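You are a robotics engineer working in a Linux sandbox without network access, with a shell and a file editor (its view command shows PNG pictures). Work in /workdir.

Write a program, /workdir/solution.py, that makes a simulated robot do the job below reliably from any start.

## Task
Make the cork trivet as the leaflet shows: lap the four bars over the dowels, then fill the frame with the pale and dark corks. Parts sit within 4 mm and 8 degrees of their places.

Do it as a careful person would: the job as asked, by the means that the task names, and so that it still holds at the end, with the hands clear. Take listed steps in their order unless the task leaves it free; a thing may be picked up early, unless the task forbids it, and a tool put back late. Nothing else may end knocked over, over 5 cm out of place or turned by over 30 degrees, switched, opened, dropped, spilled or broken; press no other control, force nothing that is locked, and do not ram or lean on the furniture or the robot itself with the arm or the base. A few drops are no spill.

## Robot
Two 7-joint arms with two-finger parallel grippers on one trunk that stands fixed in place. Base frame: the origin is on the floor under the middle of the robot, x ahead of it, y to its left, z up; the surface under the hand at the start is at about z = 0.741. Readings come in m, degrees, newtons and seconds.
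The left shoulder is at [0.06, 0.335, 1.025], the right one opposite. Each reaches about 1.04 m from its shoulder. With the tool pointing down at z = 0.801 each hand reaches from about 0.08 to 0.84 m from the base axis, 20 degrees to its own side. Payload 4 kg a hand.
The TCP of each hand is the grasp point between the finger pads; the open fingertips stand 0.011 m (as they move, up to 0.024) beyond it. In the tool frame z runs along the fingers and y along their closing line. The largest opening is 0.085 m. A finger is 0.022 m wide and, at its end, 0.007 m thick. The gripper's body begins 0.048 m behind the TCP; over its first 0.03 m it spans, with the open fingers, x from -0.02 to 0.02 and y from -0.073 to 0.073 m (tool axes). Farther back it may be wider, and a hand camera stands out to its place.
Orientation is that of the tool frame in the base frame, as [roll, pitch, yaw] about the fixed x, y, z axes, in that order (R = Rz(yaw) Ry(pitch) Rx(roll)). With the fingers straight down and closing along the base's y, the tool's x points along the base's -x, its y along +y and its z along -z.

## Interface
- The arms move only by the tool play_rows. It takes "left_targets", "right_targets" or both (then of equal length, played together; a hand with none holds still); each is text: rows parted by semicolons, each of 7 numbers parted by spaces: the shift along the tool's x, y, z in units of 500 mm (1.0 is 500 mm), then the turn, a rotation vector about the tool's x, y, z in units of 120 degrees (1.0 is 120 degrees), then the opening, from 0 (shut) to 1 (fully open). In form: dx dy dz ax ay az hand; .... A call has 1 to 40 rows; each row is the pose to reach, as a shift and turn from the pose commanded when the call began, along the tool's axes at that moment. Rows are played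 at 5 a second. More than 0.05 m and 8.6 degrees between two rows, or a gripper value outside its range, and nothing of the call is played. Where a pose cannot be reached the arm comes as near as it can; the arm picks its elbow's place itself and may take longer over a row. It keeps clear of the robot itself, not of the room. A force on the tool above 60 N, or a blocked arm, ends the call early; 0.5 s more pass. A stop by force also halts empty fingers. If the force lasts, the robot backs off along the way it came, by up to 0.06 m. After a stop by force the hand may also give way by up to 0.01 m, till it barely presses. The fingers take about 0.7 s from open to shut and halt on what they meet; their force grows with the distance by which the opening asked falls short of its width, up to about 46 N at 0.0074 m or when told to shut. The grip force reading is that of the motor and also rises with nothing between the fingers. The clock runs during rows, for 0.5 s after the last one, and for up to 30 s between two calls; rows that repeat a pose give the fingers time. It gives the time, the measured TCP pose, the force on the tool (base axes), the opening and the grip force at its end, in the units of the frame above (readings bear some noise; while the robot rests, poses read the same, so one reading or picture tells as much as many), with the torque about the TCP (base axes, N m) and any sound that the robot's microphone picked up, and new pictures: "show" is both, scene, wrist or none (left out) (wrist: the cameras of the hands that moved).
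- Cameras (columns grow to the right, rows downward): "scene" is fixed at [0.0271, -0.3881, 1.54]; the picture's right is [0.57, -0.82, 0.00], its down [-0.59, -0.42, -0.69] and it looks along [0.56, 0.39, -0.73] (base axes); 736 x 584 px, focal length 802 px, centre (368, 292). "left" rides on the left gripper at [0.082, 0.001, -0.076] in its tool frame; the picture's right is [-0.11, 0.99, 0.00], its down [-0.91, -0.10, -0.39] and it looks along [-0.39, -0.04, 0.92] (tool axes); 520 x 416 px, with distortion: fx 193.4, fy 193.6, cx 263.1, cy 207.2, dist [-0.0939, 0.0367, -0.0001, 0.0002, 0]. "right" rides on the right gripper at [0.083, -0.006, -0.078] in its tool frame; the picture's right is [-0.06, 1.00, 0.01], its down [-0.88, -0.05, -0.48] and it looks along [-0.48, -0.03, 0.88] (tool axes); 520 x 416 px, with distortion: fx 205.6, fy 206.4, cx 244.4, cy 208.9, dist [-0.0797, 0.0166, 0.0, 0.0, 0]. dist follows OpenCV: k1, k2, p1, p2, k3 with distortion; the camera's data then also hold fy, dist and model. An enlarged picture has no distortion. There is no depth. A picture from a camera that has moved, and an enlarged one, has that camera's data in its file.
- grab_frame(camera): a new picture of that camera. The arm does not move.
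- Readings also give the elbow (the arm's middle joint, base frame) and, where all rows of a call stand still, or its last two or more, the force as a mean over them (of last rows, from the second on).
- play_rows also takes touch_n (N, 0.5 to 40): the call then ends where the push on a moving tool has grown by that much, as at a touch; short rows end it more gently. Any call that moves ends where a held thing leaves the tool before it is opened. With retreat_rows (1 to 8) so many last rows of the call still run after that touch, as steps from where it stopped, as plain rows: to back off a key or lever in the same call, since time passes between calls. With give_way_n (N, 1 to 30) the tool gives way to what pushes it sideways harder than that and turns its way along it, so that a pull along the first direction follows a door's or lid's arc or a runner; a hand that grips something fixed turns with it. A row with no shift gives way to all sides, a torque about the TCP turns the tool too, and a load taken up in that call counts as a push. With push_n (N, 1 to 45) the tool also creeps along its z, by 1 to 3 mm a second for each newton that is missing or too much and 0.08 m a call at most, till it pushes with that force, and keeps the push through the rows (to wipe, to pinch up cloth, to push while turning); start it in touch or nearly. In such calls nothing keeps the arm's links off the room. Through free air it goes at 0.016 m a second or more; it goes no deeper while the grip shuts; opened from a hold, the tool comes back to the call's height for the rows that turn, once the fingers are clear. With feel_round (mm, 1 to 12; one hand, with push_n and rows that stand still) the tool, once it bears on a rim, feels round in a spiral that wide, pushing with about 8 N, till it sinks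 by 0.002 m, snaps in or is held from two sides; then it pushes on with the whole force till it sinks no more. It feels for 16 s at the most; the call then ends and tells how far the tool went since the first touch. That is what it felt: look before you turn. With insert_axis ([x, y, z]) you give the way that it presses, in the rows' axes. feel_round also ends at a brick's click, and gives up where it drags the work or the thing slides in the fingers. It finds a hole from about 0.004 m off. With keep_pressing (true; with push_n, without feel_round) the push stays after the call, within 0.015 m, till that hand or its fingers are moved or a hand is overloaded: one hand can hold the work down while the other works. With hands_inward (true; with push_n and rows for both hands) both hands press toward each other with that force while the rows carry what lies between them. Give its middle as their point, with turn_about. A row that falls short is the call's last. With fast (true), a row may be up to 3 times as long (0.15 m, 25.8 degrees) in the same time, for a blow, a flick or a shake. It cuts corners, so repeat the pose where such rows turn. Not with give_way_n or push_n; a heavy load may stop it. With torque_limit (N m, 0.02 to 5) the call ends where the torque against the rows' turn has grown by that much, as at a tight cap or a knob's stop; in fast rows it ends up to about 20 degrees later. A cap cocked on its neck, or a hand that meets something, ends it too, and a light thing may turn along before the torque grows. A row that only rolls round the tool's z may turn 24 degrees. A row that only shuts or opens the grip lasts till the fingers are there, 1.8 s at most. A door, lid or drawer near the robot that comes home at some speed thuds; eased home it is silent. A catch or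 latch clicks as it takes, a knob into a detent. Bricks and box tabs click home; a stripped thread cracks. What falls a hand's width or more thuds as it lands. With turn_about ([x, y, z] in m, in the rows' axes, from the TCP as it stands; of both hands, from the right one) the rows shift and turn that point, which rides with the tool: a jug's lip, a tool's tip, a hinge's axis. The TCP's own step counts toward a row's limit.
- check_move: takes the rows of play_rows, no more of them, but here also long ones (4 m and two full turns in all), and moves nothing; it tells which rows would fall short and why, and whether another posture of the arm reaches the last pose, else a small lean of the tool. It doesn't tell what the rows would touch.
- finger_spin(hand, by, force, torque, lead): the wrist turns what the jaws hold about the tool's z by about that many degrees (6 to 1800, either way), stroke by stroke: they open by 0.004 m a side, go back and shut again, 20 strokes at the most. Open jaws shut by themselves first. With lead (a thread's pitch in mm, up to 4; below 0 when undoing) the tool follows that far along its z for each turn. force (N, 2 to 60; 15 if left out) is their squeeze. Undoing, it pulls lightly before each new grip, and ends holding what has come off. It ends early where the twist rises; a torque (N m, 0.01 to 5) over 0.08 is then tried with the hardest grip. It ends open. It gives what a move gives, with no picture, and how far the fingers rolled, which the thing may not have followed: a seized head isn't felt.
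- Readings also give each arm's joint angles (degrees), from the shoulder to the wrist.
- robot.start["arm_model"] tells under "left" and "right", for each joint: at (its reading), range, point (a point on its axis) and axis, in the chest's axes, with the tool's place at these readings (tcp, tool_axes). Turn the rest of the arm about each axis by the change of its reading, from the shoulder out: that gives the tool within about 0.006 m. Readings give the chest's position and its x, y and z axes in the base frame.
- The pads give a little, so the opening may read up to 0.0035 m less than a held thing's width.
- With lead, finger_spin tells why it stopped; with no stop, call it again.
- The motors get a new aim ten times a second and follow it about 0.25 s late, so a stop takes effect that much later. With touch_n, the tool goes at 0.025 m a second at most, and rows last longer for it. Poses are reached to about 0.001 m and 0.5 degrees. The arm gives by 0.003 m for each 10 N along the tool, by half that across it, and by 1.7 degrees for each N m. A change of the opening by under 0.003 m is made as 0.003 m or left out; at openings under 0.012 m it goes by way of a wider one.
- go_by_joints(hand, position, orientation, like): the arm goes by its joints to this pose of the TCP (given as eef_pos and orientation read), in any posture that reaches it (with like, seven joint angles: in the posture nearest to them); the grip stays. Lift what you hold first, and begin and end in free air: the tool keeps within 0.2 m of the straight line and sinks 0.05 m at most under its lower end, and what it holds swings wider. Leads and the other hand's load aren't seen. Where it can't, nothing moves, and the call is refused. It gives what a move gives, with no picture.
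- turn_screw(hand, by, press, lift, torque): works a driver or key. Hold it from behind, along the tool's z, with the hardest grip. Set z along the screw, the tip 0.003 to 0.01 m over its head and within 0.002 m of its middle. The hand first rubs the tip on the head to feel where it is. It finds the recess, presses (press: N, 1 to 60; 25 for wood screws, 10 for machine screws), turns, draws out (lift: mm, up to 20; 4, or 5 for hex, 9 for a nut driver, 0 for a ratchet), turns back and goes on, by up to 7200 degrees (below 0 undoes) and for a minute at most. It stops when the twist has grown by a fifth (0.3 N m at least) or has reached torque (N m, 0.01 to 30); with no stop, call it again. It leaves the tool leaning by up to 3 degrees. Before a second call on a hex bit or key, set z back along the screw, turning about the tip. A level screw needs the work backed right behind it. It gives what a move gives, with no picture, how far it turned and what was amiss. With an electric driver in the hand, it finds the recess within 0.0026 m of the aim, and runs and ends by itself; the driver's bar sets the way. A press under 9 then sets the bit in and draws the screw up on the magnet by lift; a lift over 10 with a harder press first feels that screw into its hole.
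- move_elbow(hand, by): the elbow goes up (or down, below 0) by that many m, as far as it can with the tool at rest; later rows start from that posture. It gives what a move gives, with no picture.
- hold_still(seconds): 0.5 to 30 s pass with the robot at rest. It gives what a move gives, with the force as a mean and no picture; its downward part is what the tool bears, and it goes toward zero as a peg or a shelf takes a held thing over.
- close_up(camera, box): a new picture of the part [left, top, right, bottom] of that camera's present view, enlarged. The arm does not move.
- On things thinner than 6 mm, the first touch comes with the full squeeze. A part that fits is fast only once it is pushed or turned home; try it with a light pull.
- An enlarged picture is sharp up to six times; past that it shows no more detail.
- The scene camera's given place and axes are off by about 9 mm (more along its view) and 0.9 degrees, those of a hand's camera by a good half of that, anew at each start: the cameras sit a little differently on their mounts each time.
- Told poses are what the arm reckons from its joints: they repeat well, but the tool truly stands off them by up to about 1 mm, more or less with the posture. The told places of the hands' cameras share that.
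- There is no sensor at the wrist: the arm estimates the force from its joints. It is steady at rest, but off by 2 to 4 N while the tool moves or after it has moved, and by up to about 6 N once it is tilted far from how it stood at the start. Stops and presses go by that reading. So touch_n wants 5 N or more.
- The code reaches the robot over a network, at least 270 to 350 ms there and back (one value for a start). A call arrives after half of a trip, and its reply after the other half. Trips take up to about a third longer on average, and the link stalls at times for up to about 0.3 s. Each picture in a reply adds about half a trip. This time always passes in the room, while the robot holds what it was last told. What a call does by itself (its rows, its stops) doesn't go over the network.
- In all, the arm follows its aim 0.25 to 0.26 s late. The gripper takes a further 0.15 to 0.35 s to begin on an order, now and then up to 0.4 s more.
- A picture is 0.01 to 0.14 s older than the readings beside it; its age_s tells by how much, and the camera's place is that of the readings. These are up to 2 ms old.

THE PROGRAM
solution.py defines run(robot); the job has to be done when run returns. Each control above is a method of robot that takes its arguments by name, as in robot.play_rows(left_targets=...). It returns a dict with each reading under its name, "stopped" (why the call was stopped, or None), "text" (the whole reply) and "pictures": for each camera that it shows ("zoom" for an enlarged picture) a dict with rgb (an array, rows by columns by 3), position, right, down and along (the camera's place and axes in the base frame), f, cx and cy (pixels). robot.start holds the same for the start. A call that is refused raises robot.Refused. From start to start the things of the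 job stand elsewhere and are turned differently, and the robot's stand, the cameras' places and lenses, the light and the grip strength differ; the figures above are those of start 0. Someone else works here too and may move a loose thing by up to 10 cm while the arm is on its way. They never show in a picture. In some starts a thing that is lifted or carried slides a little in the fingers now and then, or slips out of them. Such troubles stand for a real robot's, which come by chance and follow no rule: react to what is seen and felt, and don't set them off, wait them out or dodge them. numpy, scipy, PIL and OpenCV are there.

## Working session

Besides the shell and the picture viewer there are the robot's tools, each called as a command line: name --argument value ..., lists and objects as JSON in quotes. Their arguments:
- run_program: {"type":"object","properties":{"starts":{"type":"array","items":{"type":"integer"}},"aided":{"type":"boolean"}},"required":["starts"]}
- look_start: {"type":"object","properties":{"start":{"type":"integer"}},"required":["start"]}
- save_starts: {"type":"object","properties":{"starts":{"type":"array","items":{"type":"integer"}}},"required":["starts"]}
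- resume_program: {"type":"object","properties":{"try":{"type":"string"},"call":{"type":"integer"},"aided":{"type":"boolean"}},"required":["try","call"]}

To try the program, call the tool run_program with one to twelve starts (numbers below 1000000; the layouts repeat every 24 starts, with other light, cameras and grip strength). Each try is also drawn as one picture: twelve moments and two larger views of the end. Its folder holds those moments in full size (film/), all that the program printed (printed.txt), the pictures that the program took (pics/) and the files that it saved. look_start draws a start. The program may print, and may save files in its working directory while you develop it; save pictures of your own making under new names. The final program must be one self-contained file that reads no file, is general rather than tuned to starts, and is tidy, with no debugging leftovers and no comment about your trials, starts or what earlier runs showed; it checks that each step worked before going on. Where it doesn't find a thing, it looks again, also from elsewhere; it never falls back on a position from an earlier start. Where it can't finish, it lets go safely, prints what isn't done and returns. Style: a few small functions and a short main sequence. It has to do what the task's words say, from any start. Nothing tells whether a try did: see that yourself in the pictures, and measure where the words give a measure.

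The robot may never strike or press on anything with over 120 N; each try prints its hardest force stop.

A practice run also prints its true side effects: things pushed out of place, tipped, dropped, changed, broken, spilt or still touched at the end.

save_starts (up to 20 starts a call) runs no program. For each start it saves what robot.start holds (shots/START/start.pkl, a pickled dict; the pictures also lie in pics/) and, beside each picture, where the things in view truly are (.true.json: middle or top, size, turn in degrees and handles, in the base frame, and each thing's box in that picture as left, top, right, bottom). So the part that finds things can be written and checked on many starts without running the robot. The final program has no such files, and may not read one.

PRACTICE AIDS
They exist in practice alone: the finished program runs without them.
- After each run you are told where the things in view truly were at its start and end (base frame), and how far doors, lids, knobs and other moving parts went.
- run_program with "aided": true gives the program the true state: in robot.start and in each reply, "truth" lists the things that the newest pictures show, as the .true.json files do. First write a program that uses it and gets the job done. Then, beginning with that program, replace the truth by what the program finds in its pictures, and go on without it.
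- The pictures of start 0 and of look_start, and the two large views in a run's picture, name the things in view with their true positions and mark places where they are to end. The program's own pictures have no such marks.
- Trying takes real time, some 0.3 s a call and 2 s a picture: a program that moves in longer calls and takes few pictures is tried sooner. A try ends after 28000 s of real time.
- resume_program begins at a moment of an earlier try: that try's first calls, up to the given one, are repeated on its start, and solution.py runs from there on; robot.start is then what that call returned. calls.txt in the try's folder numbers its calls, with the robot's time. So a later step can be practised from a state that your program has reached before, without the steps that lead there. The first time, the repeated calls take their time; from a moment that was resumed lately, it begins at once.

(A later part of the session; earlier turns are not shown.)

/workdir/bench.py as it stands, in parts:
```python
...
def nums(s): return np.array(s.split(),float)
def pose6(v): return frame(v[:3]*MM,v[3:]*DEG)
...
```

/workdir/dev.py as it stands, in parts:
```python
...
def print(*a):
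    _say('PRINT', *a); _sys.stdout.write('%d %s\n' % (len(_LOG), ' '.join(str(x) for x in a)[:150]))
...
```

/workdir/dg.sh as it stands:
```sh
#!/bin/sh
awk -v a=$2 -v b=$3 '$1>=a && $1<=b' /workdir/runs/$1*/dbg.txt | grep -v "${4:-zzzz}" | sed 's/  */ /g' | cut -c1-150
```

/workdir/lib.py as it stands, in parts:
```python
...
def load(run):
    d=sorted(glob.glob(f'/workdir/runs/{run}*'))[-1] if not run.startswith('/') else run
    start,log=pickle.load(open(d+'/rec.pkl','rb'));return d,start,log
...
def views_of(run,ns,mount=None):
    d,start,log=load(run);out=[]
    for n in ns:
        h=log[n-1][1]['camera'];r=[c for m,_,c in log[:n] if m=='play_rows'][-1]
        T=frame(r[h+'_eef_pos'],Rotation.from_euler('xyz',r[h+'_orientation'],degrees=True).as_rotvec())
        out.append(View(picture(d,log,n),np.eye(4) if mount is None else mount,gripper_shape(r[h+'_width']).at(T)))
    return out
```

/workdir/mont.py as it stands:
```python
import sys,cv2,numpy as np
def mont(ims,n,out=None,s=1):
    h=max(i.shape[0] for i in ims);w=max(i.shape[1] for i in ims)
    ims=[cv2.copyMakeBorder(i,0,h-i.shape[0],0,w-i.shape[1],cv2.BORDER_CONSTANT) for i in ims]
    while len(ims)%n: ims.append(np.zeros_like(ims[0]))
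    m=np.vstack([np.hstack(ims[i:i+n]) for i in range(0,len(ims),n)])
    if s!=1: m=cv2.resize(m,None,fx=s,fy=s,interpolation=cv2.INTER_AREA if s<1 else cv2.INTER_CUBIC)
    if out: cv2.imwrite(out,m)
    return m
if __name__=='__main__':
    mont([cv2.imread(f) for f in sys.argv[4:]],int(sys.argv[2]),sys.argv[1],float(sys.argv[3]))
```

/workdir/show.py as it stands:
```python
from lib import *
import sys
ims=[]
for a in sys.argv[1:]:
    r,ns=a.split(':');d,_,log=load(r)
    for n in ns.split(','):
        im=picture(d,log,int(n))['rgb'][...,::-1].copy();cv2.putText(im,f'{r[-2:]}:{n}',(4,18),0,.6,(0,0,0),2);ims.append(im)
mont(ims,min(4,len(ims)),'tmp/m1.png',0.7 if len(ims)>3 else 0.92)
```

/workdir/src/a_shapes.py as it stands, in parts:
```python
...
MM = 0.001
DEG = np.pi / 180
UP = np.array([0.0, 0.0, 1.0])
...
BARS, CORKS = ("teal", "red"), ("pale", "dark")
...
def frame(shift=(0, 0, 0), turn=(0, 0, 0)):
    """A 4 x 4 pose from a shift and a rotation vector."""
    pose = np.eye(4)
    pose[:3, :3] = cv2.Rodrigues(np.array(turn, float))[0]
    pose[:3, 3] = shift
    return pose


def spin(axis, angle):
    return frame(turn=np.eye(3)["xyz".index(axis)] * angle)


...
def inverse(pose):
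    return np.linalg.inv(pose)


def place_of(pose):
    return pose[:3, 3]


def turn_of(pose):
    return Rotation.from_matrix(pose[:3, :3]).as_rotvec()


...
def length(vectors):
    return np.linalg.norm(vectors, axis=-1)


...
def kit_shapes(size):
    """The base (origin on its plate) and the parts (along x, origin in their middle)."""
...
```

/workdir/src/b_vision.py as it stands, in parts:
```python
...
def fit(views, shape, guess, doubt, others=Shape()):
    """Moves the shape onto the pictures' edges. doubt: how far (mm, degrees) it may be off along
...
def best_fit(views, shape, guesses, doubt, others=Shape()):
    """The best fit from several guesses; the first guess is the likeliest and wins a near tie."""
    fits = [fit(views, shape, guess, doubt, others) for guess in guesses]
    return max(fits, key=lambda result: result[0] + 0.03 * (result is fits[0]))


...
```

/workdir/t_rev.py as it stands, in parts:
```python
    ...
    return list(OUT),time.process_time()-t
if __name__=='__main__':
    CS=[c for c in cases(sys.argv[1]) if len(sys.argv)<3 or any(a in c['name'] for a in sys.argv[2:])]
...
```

View /workdir/runs/021_start102/film.png

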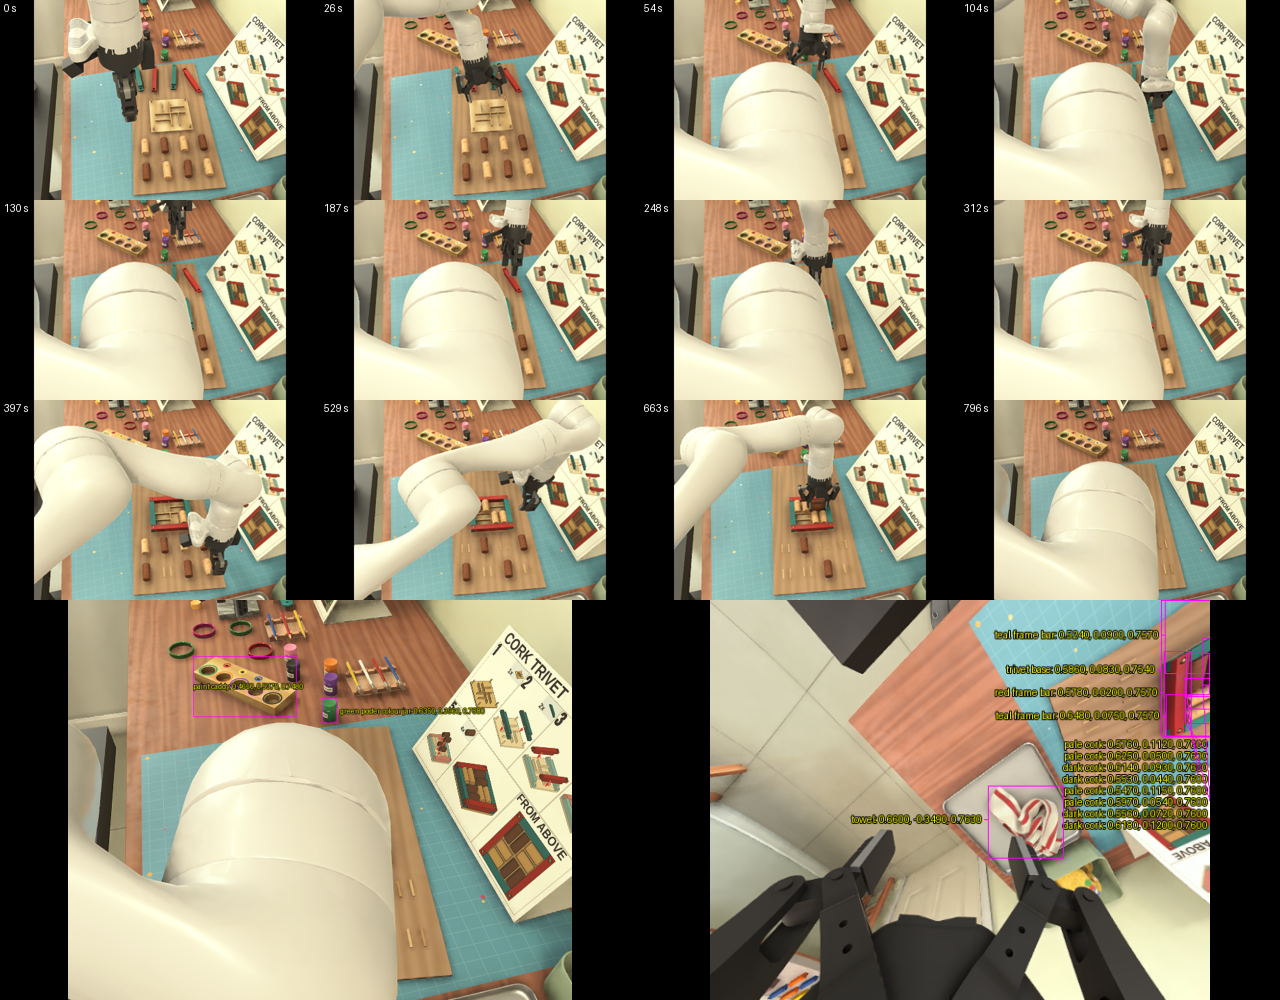

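View /workdir/runs/020_start99/film.png

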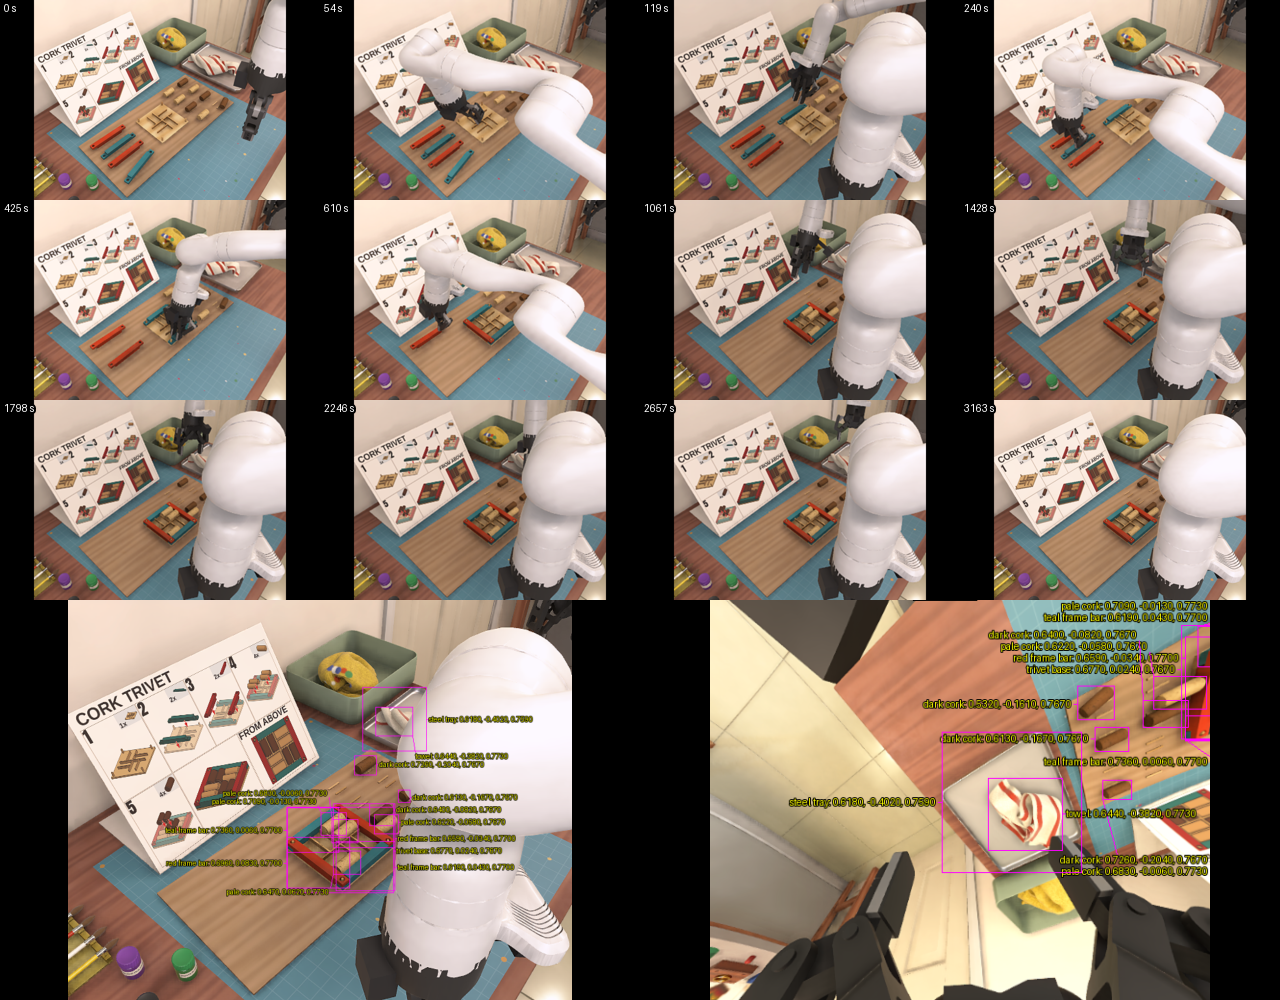

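```bash
cd /workdir && ./dg.sh 021_start102 268 292 'pin ' ; ./dg.sh 020_start99 379 820 'pin \|fit <\|survey\|grip'
```

```text
268 fit <locate> 0.83 d[-0.5 -0.1 0.5 0. 0. 0. ]
268 fit <locate> 0.83 d[ 0. 0. -0.2 0. 0. 0. ]
268 fit <locate> 0.84 d[0.1 0.1 0.1 0. 0. 0. ]
268 fit <locate> 0.84 d[-0.2 0. 0.1 0. 0. 0. ]
268 review <<lambda>> vacant [9, 10, 11] loose [] cpu 127
274 survey <choose> dark dark dark
274 choose <move_part> dark insert right cost 2.1 grip 0.0 at [661.5 -55.5 752.7 0.9 -1. 83.5] att [1. 0. 7.] end [ 0. 0. 97.]
276 best_fit <pick> 0.29 d[ 2. 2.2 -0.1 0. 0.1 0.2]
277 grip <release> ask 81.3 got 81.3
279 PRINT the dark part is not where I saw it
285 fit <locate> 0.84 d[-0.1 0. 0.2 0. 0. 0. ]
285 fit <locate> 0.85 d[ 0.1 -0.2 0.2 0. 0. 0. ]
285 fit <locate> 0.86 d[0.1 0.1 0.1 0. 0. 0. ]
285 fit <locate> 0.84 d[-0.3 0.2 0.2 0. 0. 0. ]
285 survey <review> dark dark
285 review <<lambda>> vacant [9, 10, 11] loose ['dark', 'dark'] cpu 138
291 survey <choose> dark dark dark
291 choose <move_part> dark insert right cost 2.4 grip 0.3 at [ 661.1 -102.8 752.7 -0.4 0.5 83. ] att [-1. 0. 7.] end [ 0. 0. 97.]
379 PRINT the pale part is not where I saw it
386 review <<lambda>> vacant [7, 8, 9, 10, 11] loose ['pale', 'dark'] cpu 483
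422 PRINT I see no pale part that I can take
428 review <<lambda>> vacant [7, 8, 9, 10, 11] loose ['pale', 'dark'] cpu 610
465 PRINT I see no pale part that I can take
471 review <<lambda>> vacant [7, 8, 9, 10, 11] loose ['pale', 'dark'] cpu 744
509 PRINT I see no pale part that I can take
515 review <<lambda>> vacant [7, 8, 9, 10, 11] loose ['pale', 'dark'] cpu 881
547 PRINT the pale part is not where I saw it
553 review <<lambda>> vacant [7, 8, 9, 10, 11] loose ['pale', 'dark', 'dark'] cpu 996
590 PRINT I see no pale part that I can take
596 review <<lambda>> vacant [7, 8, 9, 10, 11] loose ['pale', 'dark', 'dark'] cpu 1127
627 PRINT the pale part is not where I saw it
633 review <<lambda>> vacant [7, 8, 9, 10, 11] loose ['pale', 'dark'] cpu 1240
670 PRINT I see no pale part that I can take
676 review <<lambda>> vacant [7, 8, 9, 10, 11] loose ['pale', 'dark'] cpu 1376
713 PRINT I see no pale part that I can take
719 review <<lambda>> vacant [7, 8, 9, 10, 11] loose ['pale', 'dark'] cpu 1503
750 PRINT the pale part is not where I saw it
756 review <<lambda>> vacant [7, 8, 9, 10, 11] loose ['pale', 'dark'] cpu 1611
786 PRINT the pale part is not where I saw it
792 review <<lambda>> vacant [7, 8, 9, 10, 11] loose ['pale', 'dark', 'dark'] cpu 1718
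809 stopped stopped in row 15 (left hand): the force on the tool changed by as much as was asked; the 
809 lower <pick> short 12.6 err [ 0.6 -0.5 12.6] F [1.5, 1.7, 2.9]
812 PRINT the fingers met something on their way down
818 review <<lambda>> vacant [7, 8, 9, 10, 11] loose ['pale', 'dark'] cpu 1766
820 PRINT Not done: these parts are not in place: pale, dark, dark, dark, dark.
```

```bash
cd /workdir && ./dg.sh 020_start99 355 379 'dark\|grip' | head -40; cat moved.py; cat lib.py
```

```text
355 pin <enter> pale 0.80 [-27.7 -94.8 4.9 1.1 -1.2 89.2]
361 pin <enter> pale 0.84 [-27.4 -95.2 5.1 0. 0. 88.6]
367 pin <enter> pale 0.81 [-27.1 -94.7 4.7 1. -1. 89.2]
367 pin <enter> pale 0.06 [ -3.7 -34. 33. 21.3 -16.7 100.1]
373 pin <enter> pale 0.49 [ 191.1 -374.4 17.6 34.7 -5. 158.4]
373 pin <enter> pale 0.27 [ 19. -418.3 27.7 -35.6 -4.3 -160.9]
373 pin <enter> pale 0.04 [ 127. -383.4 33.7 32.9 -7.6 150.2]
373 pin <enter> pale 0.24 [ 176.6 -371.2 21.3 37.1 -8.8 149.9]
373 pin <enter> pale 0.25 [ 148.5 -394.5 29.2 11.9 -2.7 151.8]
373 pin <enter> pale 0.04 [ 112.1 -375.7 40.4 29.9 -6.2 150.3]
373 pin <enter> pale 0.03 [ 69.8 -365. 48.2 -120.2 22.5 122.7]
373 pin <enter> pale 0.52 [ 221.5 -379. 1.8 50.9 -2.3 167.1]
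373 pin <enter> pale 0.08 [ 62.5 -365.5 31.2 -35.6 6.1 161.2]
376 best_fit <pick> 0.13 d[2.7 0.5 0. 0. 0.1 0.1]
379 PRINT the pale part is not where I saw it
from lib import *
import sys
# list truth jumps of parts between consecutive sightings that the hand did not cause
for d in sorted(glob.glob(f'/workdir/runs/{sys.argv[1]}*')):
    _,start,log=load(d);lo,hi=map(int,sys.argv[2:4]);last=None
    for n,(m,k,c) in enumerate(log,1):
        if lo<=n<=hi and m=='close_up' and c.get('truth'):
            print(n,[(*np.round(np.array(t['centre'])*1e3).astype(int).tolist(),int(t['yaw']),t['tilt']) for t in c['truth'] if t['name'].startswith(sys.argv[4])])
import glob,pickle,time
exec(''.join(open(f).read() for f in sorted(glob.glob('/workdir/src/[a-y]_*.py'))))
from mont import mont
np.set_printoptions(suppress=True,precision=2,linewidth=170)
def draw(view,items,k=2,others=Shape()):
    im=cv2.resize(np.clip(view.image,0,255).astype('u1')[...,::-1],None,fx=k,fy=k,interpolation=cv2.INTER_CUBIC)
    for i,(shape,pose) in enumerate(items):
        p,_=shape.edges(apply(inverse(pose),view.eye));p=apply(pose,p);p=p[view.shows(p,others)]
        for u in view.project(p): cv2.circle(im,tuple((((u+.5)*k-.5)*16).astype(int)),int(8*k+6),[(255,0,0),(0,255,0),(255,0,255),(0,0,0)][i%4],-1,cv2.LINE_AA,4)
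    return im
def tool_of(e):
    T=np.eye(4);T[:3,:3]=e['R'];T[:3,3]=e['p'];return T
def view_of(e,m=np.eye(4)): return View(e['pic'],m,gripper_shape(e['w']).at(tool_of(e)))
def truth_base(S):
    return [t for e in S for t in (e['truth'] or []) if t['name']=='trivet base'][0]
def load(run):
    d=sorted(glob.glob(f'/workdir/runs/{run}*'))[-1] if not run.startswith('/') else run
    start,log=pickle.load(open(d+'/rec.pkl','rb'));return d,start,log
def picture(d,log,n):
    k=sum(m=='close_up' for m,_,_ in log[:n])-1;f=sorted(glob.glob(d+'/pics/*_zoom.png'),key=lambda f:int(f.split('/')[-1].split('_')[0]))[k]
    return dict(log[n-1][2]['pictures']['zoom'],rgb=cv2.imread(f)[...,::-1].copy())
class Done(BaseException): pass
class Replay:
    Refused=KeyError
    def __init__(s,run,until=10**9): s.d,s.start,s.log=load(run);s.n=0;s.until=until
    def __getattr__(s,name):
        def call(**k):
            if s.n>=min(len(s.log),s.until) or s.log[s.n][0]!=name: raise Done(s.n)
            s.n+=1;c=dict(s.log[s.n-1][2])
            if c['pictures']: c['pictures']={'zoom':picture(s.d,s.log,s.n)}
            return c
        return call
def truth_at(log,n):
    for _,_,c in log[n-1::-1]:
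        if c.get('truth'): return c['truth']
def views_of(run,ns,mount=None):
    d,start,log=load(run);out=[]
    for n in ns:
        h=log[n-1][1]['camera'];r=[c for m,_,c in log[:n] if m=='play_rows'][-1]
        T=frame(r[h+'_eef_pos'],Rotation.from_euler('xyz',r[h+'_orientation'],degrees=True).as_rotvec())
        out.append(View(picture(d,log,n),np.eye(4) if mount is None else mount,gripper_shape(r[h+'_width']).at(T)))
    return out
```

```bash
cd /workdir && cat > t_base.py <<'EOF'
from lib import *
import sys
for a in sys.argv[1:]:
    d,start,log=load(a);last=None
    for n,(name,k,c) in enumerate(log,1):
        for t in c.get('truth') or []:
            if t['name']=='trivet base':
                p=np.r_[np.array(t['centre'])*1e3,t['yaw']]
                if last is None or np.abs(p-last[1]).max()>2: print(a,last and last[0],'->',n,p.round(1))
                last=(n,p)
EOF
python t_base.py 018_start83 020_start99 020_start103
```

```text
018_start83 None -> 1 [626. 128. 752. -78.]
018_start83 44 -> 45 [664. 162. 752. -85.]
020_start99 None -> 1 [ 707.   29.  767. -108.]
020_start99 44 -> 45 [ 677.   24.  767. -108.]
020_start103 None -> 1 [ 676.   21.  751. -103.]
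020_start103 61 -> 62 [695.  10. 751. -91.]
```

```bash
cd /workdir && ./dg.sh 018_start83 36 49 'pin '; ./dg.sh 020_start99 36 49 'pin ';./dg.sh 020_start103 55 66 'pin '; sed -n 42,47p runs/020_start99/calls.txt | cut -c1-300
```

```text
 36 survey <choose> teal teal red red
 36 choose <move_part> teal insert left cost 0.6 grip 0.6 at [489.4 317.5 749. -0.2 -0.5 78.1] att [ 0. 0. 78.] end [ 0. 0. 102.]
 38 best_fit <pick> 0.86 d[ 0. -0.4 0.1 0. 0.1 0.1]
 39 grip <pick> ask 28.5 got 28.5
 40 lower <pick> short -0.2 err [-0. -0.3 -0.2] F [0.7, 0.3, -1.1]
 41 grip <pick> ask 8.5 got 16.3
 44 fit <watch> 0.85 d[ 0.4 -0.2 1. 0. 0.4 -0.3]
 44 fit <locate> 0.68 d[0. 0.2 0. 0. 0. 0. ]
 44 fit <locate> 0.76 d[ 0.2 -0.4 0.6 0. 0. -0.1]
 44 DROP slot 0 phase 2 row 0 of 3
 46 grip <_dropping> ask 8.5 got 9.2
 47 grip <release> ask 9.2 got 9.2
 49 PRINT the left arm forced slip
 38 best_fit <pick> 0.87 d[-0.2 -1.7 -0.2 0. 0.2 0.1]
 39 grip <pick> ask 28.6 got 28.3
 40 lower <pick> short -0.1 err [ 0.3 0.4 -0.1] F [0.6, 1.8, 0.9]
 41 grip <pick> ask 8.6 got 16.8
 44 fit <locate> 0.88 d[ 0.1 -0.3 0.4 0. 0. 0.1]
 44 fit <locate> 0.88 d[0. 0. 0. 0. 0. 0.]
 44 fit <watch> 0.87 d[ 0.6 -0.2 -0.4 -0.1 1. 0.5]
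 44 DROP slot 0 phase 2 row 0 of 3
 46 grip <_dropping> ask 8.6 got 7.6
 47 grip <release> ask 8.6 got 7.6
 49 PRINT the right arm forced slip
 55 stopped stopped in row 10 (right hand): the force on the tool changed by as much as was asked; the
 55 lower <insert> short 15.8 err [ 0.2 -0. 15.8] F [0.2, -0.2, 1.9]
 56 fit <locate> 0.85 d[ 0.2 1.7 0. 0. 0. -0.1]
 56 fit <locate> 0.85 d[0. 0. 0. 0. 0. 0.]
 56 fit <watch> 0.69 d[-0.1 0. 0.9 -0.1 1.6 0. ]
 59 fit <locate> 0.86 d[ 0.3 0.1 -0.1 0. 0. -0.1]
 59 fit <locate> 0.86 d[0. 0. 0. 0. 0. 0.]
 59 fit <watch> 0.72 d[ 0.1 0.3 -0.1 -0.1 0.1 0. ]
 61 fit <locate> 0.87 d[-0.7 0.1 -0.1 0. 0. -0.1]
 61 fit <locate> 0.87 d[0. 0. 0. 0. 0. 0.]
 61 fit <watch> 0.72 d[ 0.2 0. -0.4 0. -0.4 0. ]
 62 stopped stopped in row 10 (right hand): the force on the tool changed by as much as was asked; the
 62 lower <insert> short 18.0 err [ 1.9 0.9 18. ] F [0.0, -0.6, 2.0]
 63 grip <release> ask 7.1 got 8.1
 65 PRINT the teal part is not held as it should be
42 114.2 s play_rows
43 117.0 s play_rows
44 117.4 s close_up
45 119.5 s play_rows
46 122.1 s play_rows
47 123.9 s play_rows
```

```bash
cd /workdir && ./dg.sh 020_start103 26 56 'pin '; python show.py 020_start103:52,54,56,61; python moved.py 020_start103 40 72 teal;  python moved.py 020_start103 40 72 trivet
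```

```text
 29 best_fit <sight_base> 0.84 d[0. 0.1 2.2 0. 0. 0.1]
 29 best_fit <sight_base> 0.89 d[ 0.3 0.3 -0.9 0. 0. 0.1]
 29 best_fit <sight_base> 0.84 d[0.9 0.3 0.5 0. 0. 0.1]
 29 best_fit <sight_base> 0.81 d[-0.2 0.1 0.3 0. 0. 0. ]
 29 best_fit <sight_base> 0.88 d[-0.2 -0.4 0.2 0. 0. 0.1]
 29 best_fit <sight_base> 0.86 d[-0.6 -0.8 2.5 0. 0. 0. ]
 29 calibrate <measure_base> mount [ 2.6 4.1 0.1 -0.2 0. 0.3] base [676.4 20.7 745.6 0. 0. -12.4] L 125.5 sup 0.85
 35 survey <choose> teal teal red red pale
 35 choose <move_part> teal insert right cost 3.5 grip 1.2 at [616.5 214.5 747.5 -0.5 -0.4 65.9] att [ 8. -4. 114.] end [ 9. -2. 102.]
 38 best_fit <pick> 0.89 d[ 0. 0.8 0.1 0. -0.1 0.1]
 39 grip <pick> ask 27.1 got 27.3
 40 lower <pick> short -0.1 err [ 0.3 0.6 -0.1] F [0.5, 0.3, 1.7]
 41 grip <pick> ask 7.1 got 15.2
 44 fit <locate> 0.86 d[-0.4 -0.4 -0.2 0. 0. 0. ]
 44 fit <locate> 0.86 d[0. 0. 0. 0. 0. 0.]
 44 fit <watch> 0.91 d[ 0.8 0. -0.5 0. 0.2 0.1]
 46 fit <locate> 0.86 d[-0.1 -0.1 -0.1 0. 0. 0. ]
 46 fit <locate> 0.86 d[0. 0. 0. 0. 0. 0.]
 46 fit <watch> 0.89 d[ 0.4 0. 0.2 0. -0.1 0. ]
 46 DROP slot 0 phase 3 row 3 of 17
 48 grip <_dropping> ask 7.1 got 15.2
 48 lower <insert> short 17.4 err [ 0.4 -0.2 17.4] F [-0.5, 1.0, 1.5]
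 49 fit <locate> 0.84 d[-0.2 0.4 -0.2 0. 0. 0. ]
 49 fit <locate> 0.84 d[0. 0. 0. 0. 0. 0.]
 49 fit <watch> 0.65 d[ 1.2 -0.9 -0.2 0. 0.3 0.3]
 52 fit <locate> 0.86 d[ 0.2 -0.3 -0.2 0. 0. -0.1]
 52 fit <locate> 0.86 d[0. 0. 0. 0. 0. 0.]
 52 fit <watch> 0.69 d[ 0.3 0.1 -0.6 -0.1 -0.5 0.1]
 54 fit <locate> 0.86 d[-0.6 0.2 -0.1 0. 0. -0.1]
 54 fit <locate> 0.86 d[0. 0. 0. 0. 0. 0.]
 54 fit <watch> 0.70 d[ 0. 0.2 -0.1 -0.1 -0.4 0. ]
 55 stopped stopped in row 10 (right hand): the force on the tool changed by as much as was asked; the
 55 lower <insert> short 15.8 err [ 0.2 -0. 15.8] F [0.2, -0.2, 1.9]
 56 fit <locate> 0.85 d[ 0.2 1.7 0. 0. 0. -0.1]
 56 fit <locate> 0.85 d[0. 0. 0. 0. 0. 0.]
 56 fit <watch> 0.69 d[-0.1 0. 0.9 -0.1 1.6 0. ]
44 [(731, 8, 793, 78, 1), (740, 185, 748, 79, 0)]
46 [(731, 9, 776, 78, 1), (740, 185, 748, 79, 0)]
49 [(730, 8, 761, 77, 9), (740, 185, 748, 79, 0)]
52 [(731, 10, 786, 77, 9), (740, 185, 748, 79, 0)]
54 [(731, 9, 770, 77, 9), (740, 185, 748, 79, 0)]
56 [(731, 10, 761, 77, 10), (740, 185, 748, 79, 0)]
59 [(730, 12, 787, 77, 9), (740, 185, 748, 79, 0)]
61 [(730, 11, 770, 77, 8), (740, 185, 748, 79, 0)]
67 [(750, 9, 754, 89, 0), (740, 185, 748, 79, 0)]
69 [(750, 9, 754, 89, 0), (740, 185, 748, 79, 0)]
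71 [(750, 9, 754, 89, 0), (740, 185, 748, 79, 0)]
44 [(676, 21, 751, -103, 0), (979, -35, 860, -102, 0)]
46 [(676, 21, 751, -103, 0), (979, -35, 860, -102, 0)]
49 [(676, 21, 751, -103, 0), (979, -35, 860, -102, 0)]
52 [(676, 21, 751, -103, 0), (979, -35, 860, -102, 0)]
54 [(675, 21, 751, -103, 0), (979, -35, 860, -102, 0)]
56 [(676, 22, 751, -103, 0), (979, -35, 860, -102, 0)]
59 [(676, 22, 751, -103, 0), (979, -35, 860, -102, 0)]
61 [(676, 23, 751, -103, 0), (979, -35, 860, -102, 0)]
67 [(695, 10, 751, -91, 0), (979, -35, 860, -102, 0)]
69 [(695, 10, 751, -91, 0), (979, -35, 860, -102, 0)]
71 [(695, 10, 751, -91, 0), (979, -35, 860, -102, 0)]
```

View /workdir/tmp/m1.png

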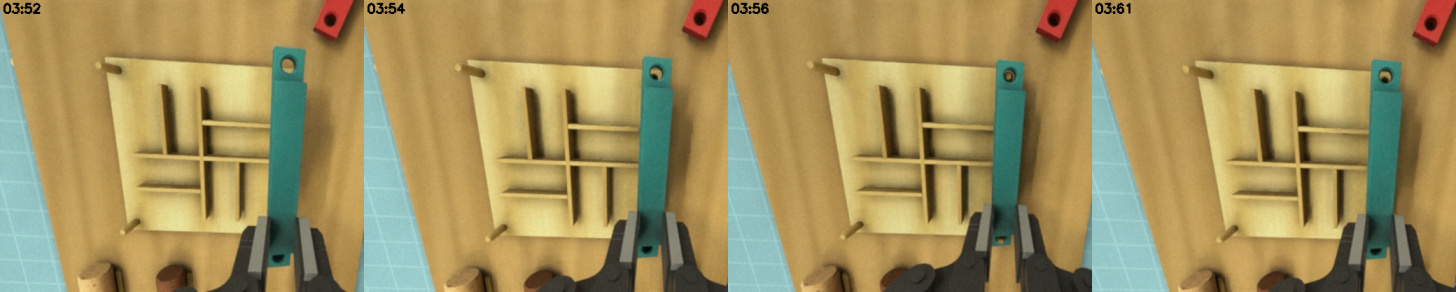

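```bash
cd /workdir && export OMP_NUM_THREADS=1 && cat bench.py | head -60; for k in 1; do cat runs/02[01]*/dbg.txt | awk '/choose <move_part>/{kind=$4} /fit <watch>/{print kind,$4}' | sort | awk '{a[$1]=a[$1]" "$2} END{for(k in a){n=split(a[k],v," "); print k,n,v[1],v[int(n*.05)+1],v[int(n*.25)],v[int(n*.5)],v[int(n*.9)]}}'; done
```

```text
from lib import *
import re,ast,os
def nums(s): return np.array(s.split(),float)
def pose6(v): return frame(v[:3]*MM,v[3:]*DEG)
def cases(pattern):
    for d in sorted(glob.glob(f'/workdir/runs/{pattern}*')):
        _,start,log=load(d);txt=open(d+'/dbg.txt').read()
        cal=re.findall(r'mount \[(.*?)\] base \[(.*?)\] L (\S+)',txt)
        if len(cal)!=2 or 'truth' not in start: continue
        mounts={h:pose6(nums(c[0])) for h,c in zip(('right','left'),cal)};b=[pose6(nums(c[1])) for c in cal]
        home=raised(b[0],(b[1]-b[0])[2,3]/2);size=np.mean([float(c[2]) for c in cal])/133;before=list(range(12))
        for n,vac in re.findall(r'(\d+) review \S+ vacant (\[.*?\])',txt):
            n=int(n);ns=[k for k in range(1,n+1) if log[k-1][0]=='close_up'][-3:];T={}
            for k in ns:
                for t in log[k-1][2]['truth']: T[t['name'],tuple(t['centre'])]=t
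            T=list(T.values());B=[t for t in T if t['name']=='trivet base'][0]
            base=frame((*B['centre'][:2],home[2,3]),UP*((B['yaw']+45)%90-45)*DEG)
            P=[dict(kind=t['name'].split()[0],p=apply(inverse(base),t['centre'])*1e3,yaw=(t['yaw']-yaw_of(base)/DEG)%180,h=np.diff(t['foot_top_z'])[0]*1e3) for t in T if t['name'].endswith(('frame bar',' cork'))]
            state=[]
            for s in kit_slots(size):
                c=[(length(p['p']-place_of(s.pose)*1e3),abs(p['p'][2]-s.pose[2,3]*1e3),abs((p['yaw']-yaw_of(s.pose)/DEG+90)%180-90),p['kind']==s.kind,i) for i,p in enumerate(P)]
                e=min(c) if c else (99,);ok=e[0]<4.5 and e[1]<2 and e[2]<8 and e[3]
                if ok: P[e[4]]['seated']=True
                state.append('S' if ok else 'x' if e[0]<32 and (e[0]<18 or e[1]>2) else '-')
            yield dict(d=d,name=d.split('/')[-1].replace('_start','/')+':%d'%n,ns=ns,mount=mounts[log[ns[-1]-1][1]['camera']],home=home,size=size,base=base,before=before,state=''.join(state),parts=P)
            before=ast.literal_eval(vac)
def setup(c,vacant=None):
    kit=Kit(c['home'],c['size']);kit.base=c['base']
    kit.seated={i:s for i,s in enumerate(kit.slots) if i not in (c['before'] if vacant is None else vacant)}
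    return kit,views_of(c['d'],c['ns'],c['mount'])
dark 89 0.51 0.56 0.71 0.77 0.85
red 72 0.63 0.83 0.87 0.90 0.94
pale 112 0.47 0.54 0.61 0.71 0.81
teal 80 0.65 0.72 0.83 0.86 0.90
```

```bash
cd /workdir && export OMP_NUM_THREADS=1 && cat > t_watch.py <<'EOF'
from bench import *
import sys
def wcases(pattern):
    for d in sorted(glob.glob(f'/workdir/runs/{pattern}*')):
        _,start,log=load(d);txt=open(d+'/dbg.txt').read()
        cal=re.findall(r'mount \[(.*?)\] base \[(.*?)\] L (\S+)',txt)
        if len(cal)!=2 or 'truth' not in start: continue
        mounts={h:pose6(nums(c[0])) for h,c in zip(('right','left'),cal)};size=np.mean([float(c[2]) for c in cal])/133
        shapes=kit_shapes(size)
        for n in sorted(set(map(int,re.findall(r'(\d+) fit <watch>',txt)))):
            h=log[n-1][1]['camera'];r=[c for m,_,c in log[:n] if m=='play_rows'][-1]
            T=frame(r[h+'_eef_pos'],Rotation.from_euler('xyz',r[h+'_orientation'],degrees=True).as_rotvec())
            P=[t for t in log[n-1][2]['truth'] if t['name'].endswith(('frame bar',' cork'))]
            t=min(P,key=lambda t:length((t['centre']-place_of(T))*(1,1,4)));kind=t['name'].split()[0]
            yield dict(name=d.split('/')[-1].replace('_start','/')+':%d'%n,d=d,n=n,mount=mounts[h],T=T,kind=kind,shape=shapes[kind],pose=frame(t['centre'],UP*t['yaw']*DEG),tilt=t['tilt'])
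def old(views,shape,T,hold,doubt,kind):
    support,pose=fit(views,shape,T@hold,doubt)
    if support<0.65:
        slides = itertools.product((0, -7 * MM, 7 * MM), (0, -5 * MM, 5 * MM), (0, -8 * DEG, 8 * DEG))
        support,pose=best_fit(views,shape,[T @ frame(place_of(hold) + (x, 0, z), (0, turn, 0)) @ frame(turn=turn_of(hold)) for x,z,turn in slides],doubt)
    return support,pose
def new(views,shape,T,hold,doubt,kind):
    slides = itertools.product((0, -7 * MM, 7 * MM), (0, -5 * MM, 5 * MM), (0, -8 * DEG, 8 * DEG))
    return best_fit(views,shape,[T @ frame((x, 0, z), (0, turn, 0)) @ hold for x,z,turn in slides],doubt)
def climb(views,shape,T,hold,doubt,kind):
    pad=T@frame(UP*0.018)
    moves=[frame((x*MM,0,0)) for x in (0,-4,4,-8,8)]+[frame(UP*z*MM) for z in (-3,3,6)]+[spin('y',a*DEG) for a in (-12,-8,-4,4,8,12)]
    pose=T@hold
    for _ in range(2): support,pose=best_fit(views,shape,[pad@m@inverse(pad)@pose for m in moves],doubt)
    return support,pose
def dense(views,shape,T,hold,doubt,kind):
    pad=T@frame(UP*0.018)
    slides = itertools.product((0, -6, 6), (0, -4, 4), (0,-4,4, -8,8,-12,12) if kind in BARS else (0,))
    return best_fit(views,shape,[pad @ frame((x*MM, 0, z*MM), (0, turn*DEG, 0)) @inverse(pad)@T@ hold for x,z,turn in slides],doubt)
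if __name__=='__main__':
    rng=np.random.default_rng(0);C=list(wcases(sys.argv[1]));R={}
    for c in C[::int(sys.argv[2])]:
        if c['kind'] in BARS and c['tilt']>2: continue
        V=views_of(c['d'],[c['n']],c['mount']);T=c['T'];hold=inverse(T)@c['pose']
        clamped=np.abs(hold[1,:3]);doubt=np.r_[4 - 3.3 * clamped, 0.7 + 7 * clamped * (0, 1, 1)]
        for amount in (0,1):
            pad=frame(UP*0.018);g=pad@frame(amount*np.array([rng.uniform(-8,8),0,rng.uniform(-5,2)])*MM,(0,amount*rng.uniform(-12,12)*DEG,0))@inverse(pad)@hold
            for f in (old,new,climb,dense):
                t=time.time();s,p=f(V,c['shape'],T,g,doubt,c['kind']);e=place_of(p)-place_of(c['pose'])
                R.setdefault((c['kind'] in BARS,amount,f.__name__),[]).append((length(e[:2])*1e3,abs(e[2])*1e3,abs(p[2,0])/DEG if c['kind'] in BARS else 0,time.time()-t))
    for k in sorted(R):
        r=np.array(R[k]);print(k,len(r),'med',np.median(r,0),'bad',((r[:,0]>2.5)|(r[:,1]>3)|(r[:,2]>3)).sum())
EOF
timeout 570 python t_watch.py '0[12][06]' 4
```

```text
(False, 0, 'climb') 44 med [0.99 1.17 0.   0.18] bad 1
(False, 0, 'dense') 44 med [0.87 0.92 0.   0.06] bad 3
(False, 0, 'new') 44 med [0.87 1.16 0.   0.17] bad 1
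(False, 0, 'old') 44 med [0.87 0.94 0.   0.01] bad 1
(False, 1, 'climb') 44 med [1.02 1.02 0.   0.18] bad 1
(False, 1, 'dense') 44 med [0.96 1.02 0.   0.06] bad 1
(False, 1, 'new') 44 med [0.98 1.07 0.   0.17] bad 1
(False, 1, 'old') 44 med [1.03 0.89 0.   0.17] bad 1
(True, 0, 'climb') 45 med [0.82 0.46 0.2  0.18] bad 0
(True, 0, 'dense') 45 med [0.78 0.35 0.23 0.41] bad 0
(True, 0, 'new') 45 med [0.78 0.37 0.21 0.17] bad 0
(True, 0, 'old') 45 med [0.78 0.34 0.21 0.01] bad 0
(True, 1, 'climb') 45 med [0.87 0.48 0.42 0.18] bad 2
(True, 1, 'dense') 45 med [0.7  0.57 0.32 0.41] bad 0
(True, 1, 'new') 45 med [0.83 0.45 0.47 0.18] bad 3
(True, 1, 'old') 45 med [1.24 0.85 1.3  0.01] bad 20
```

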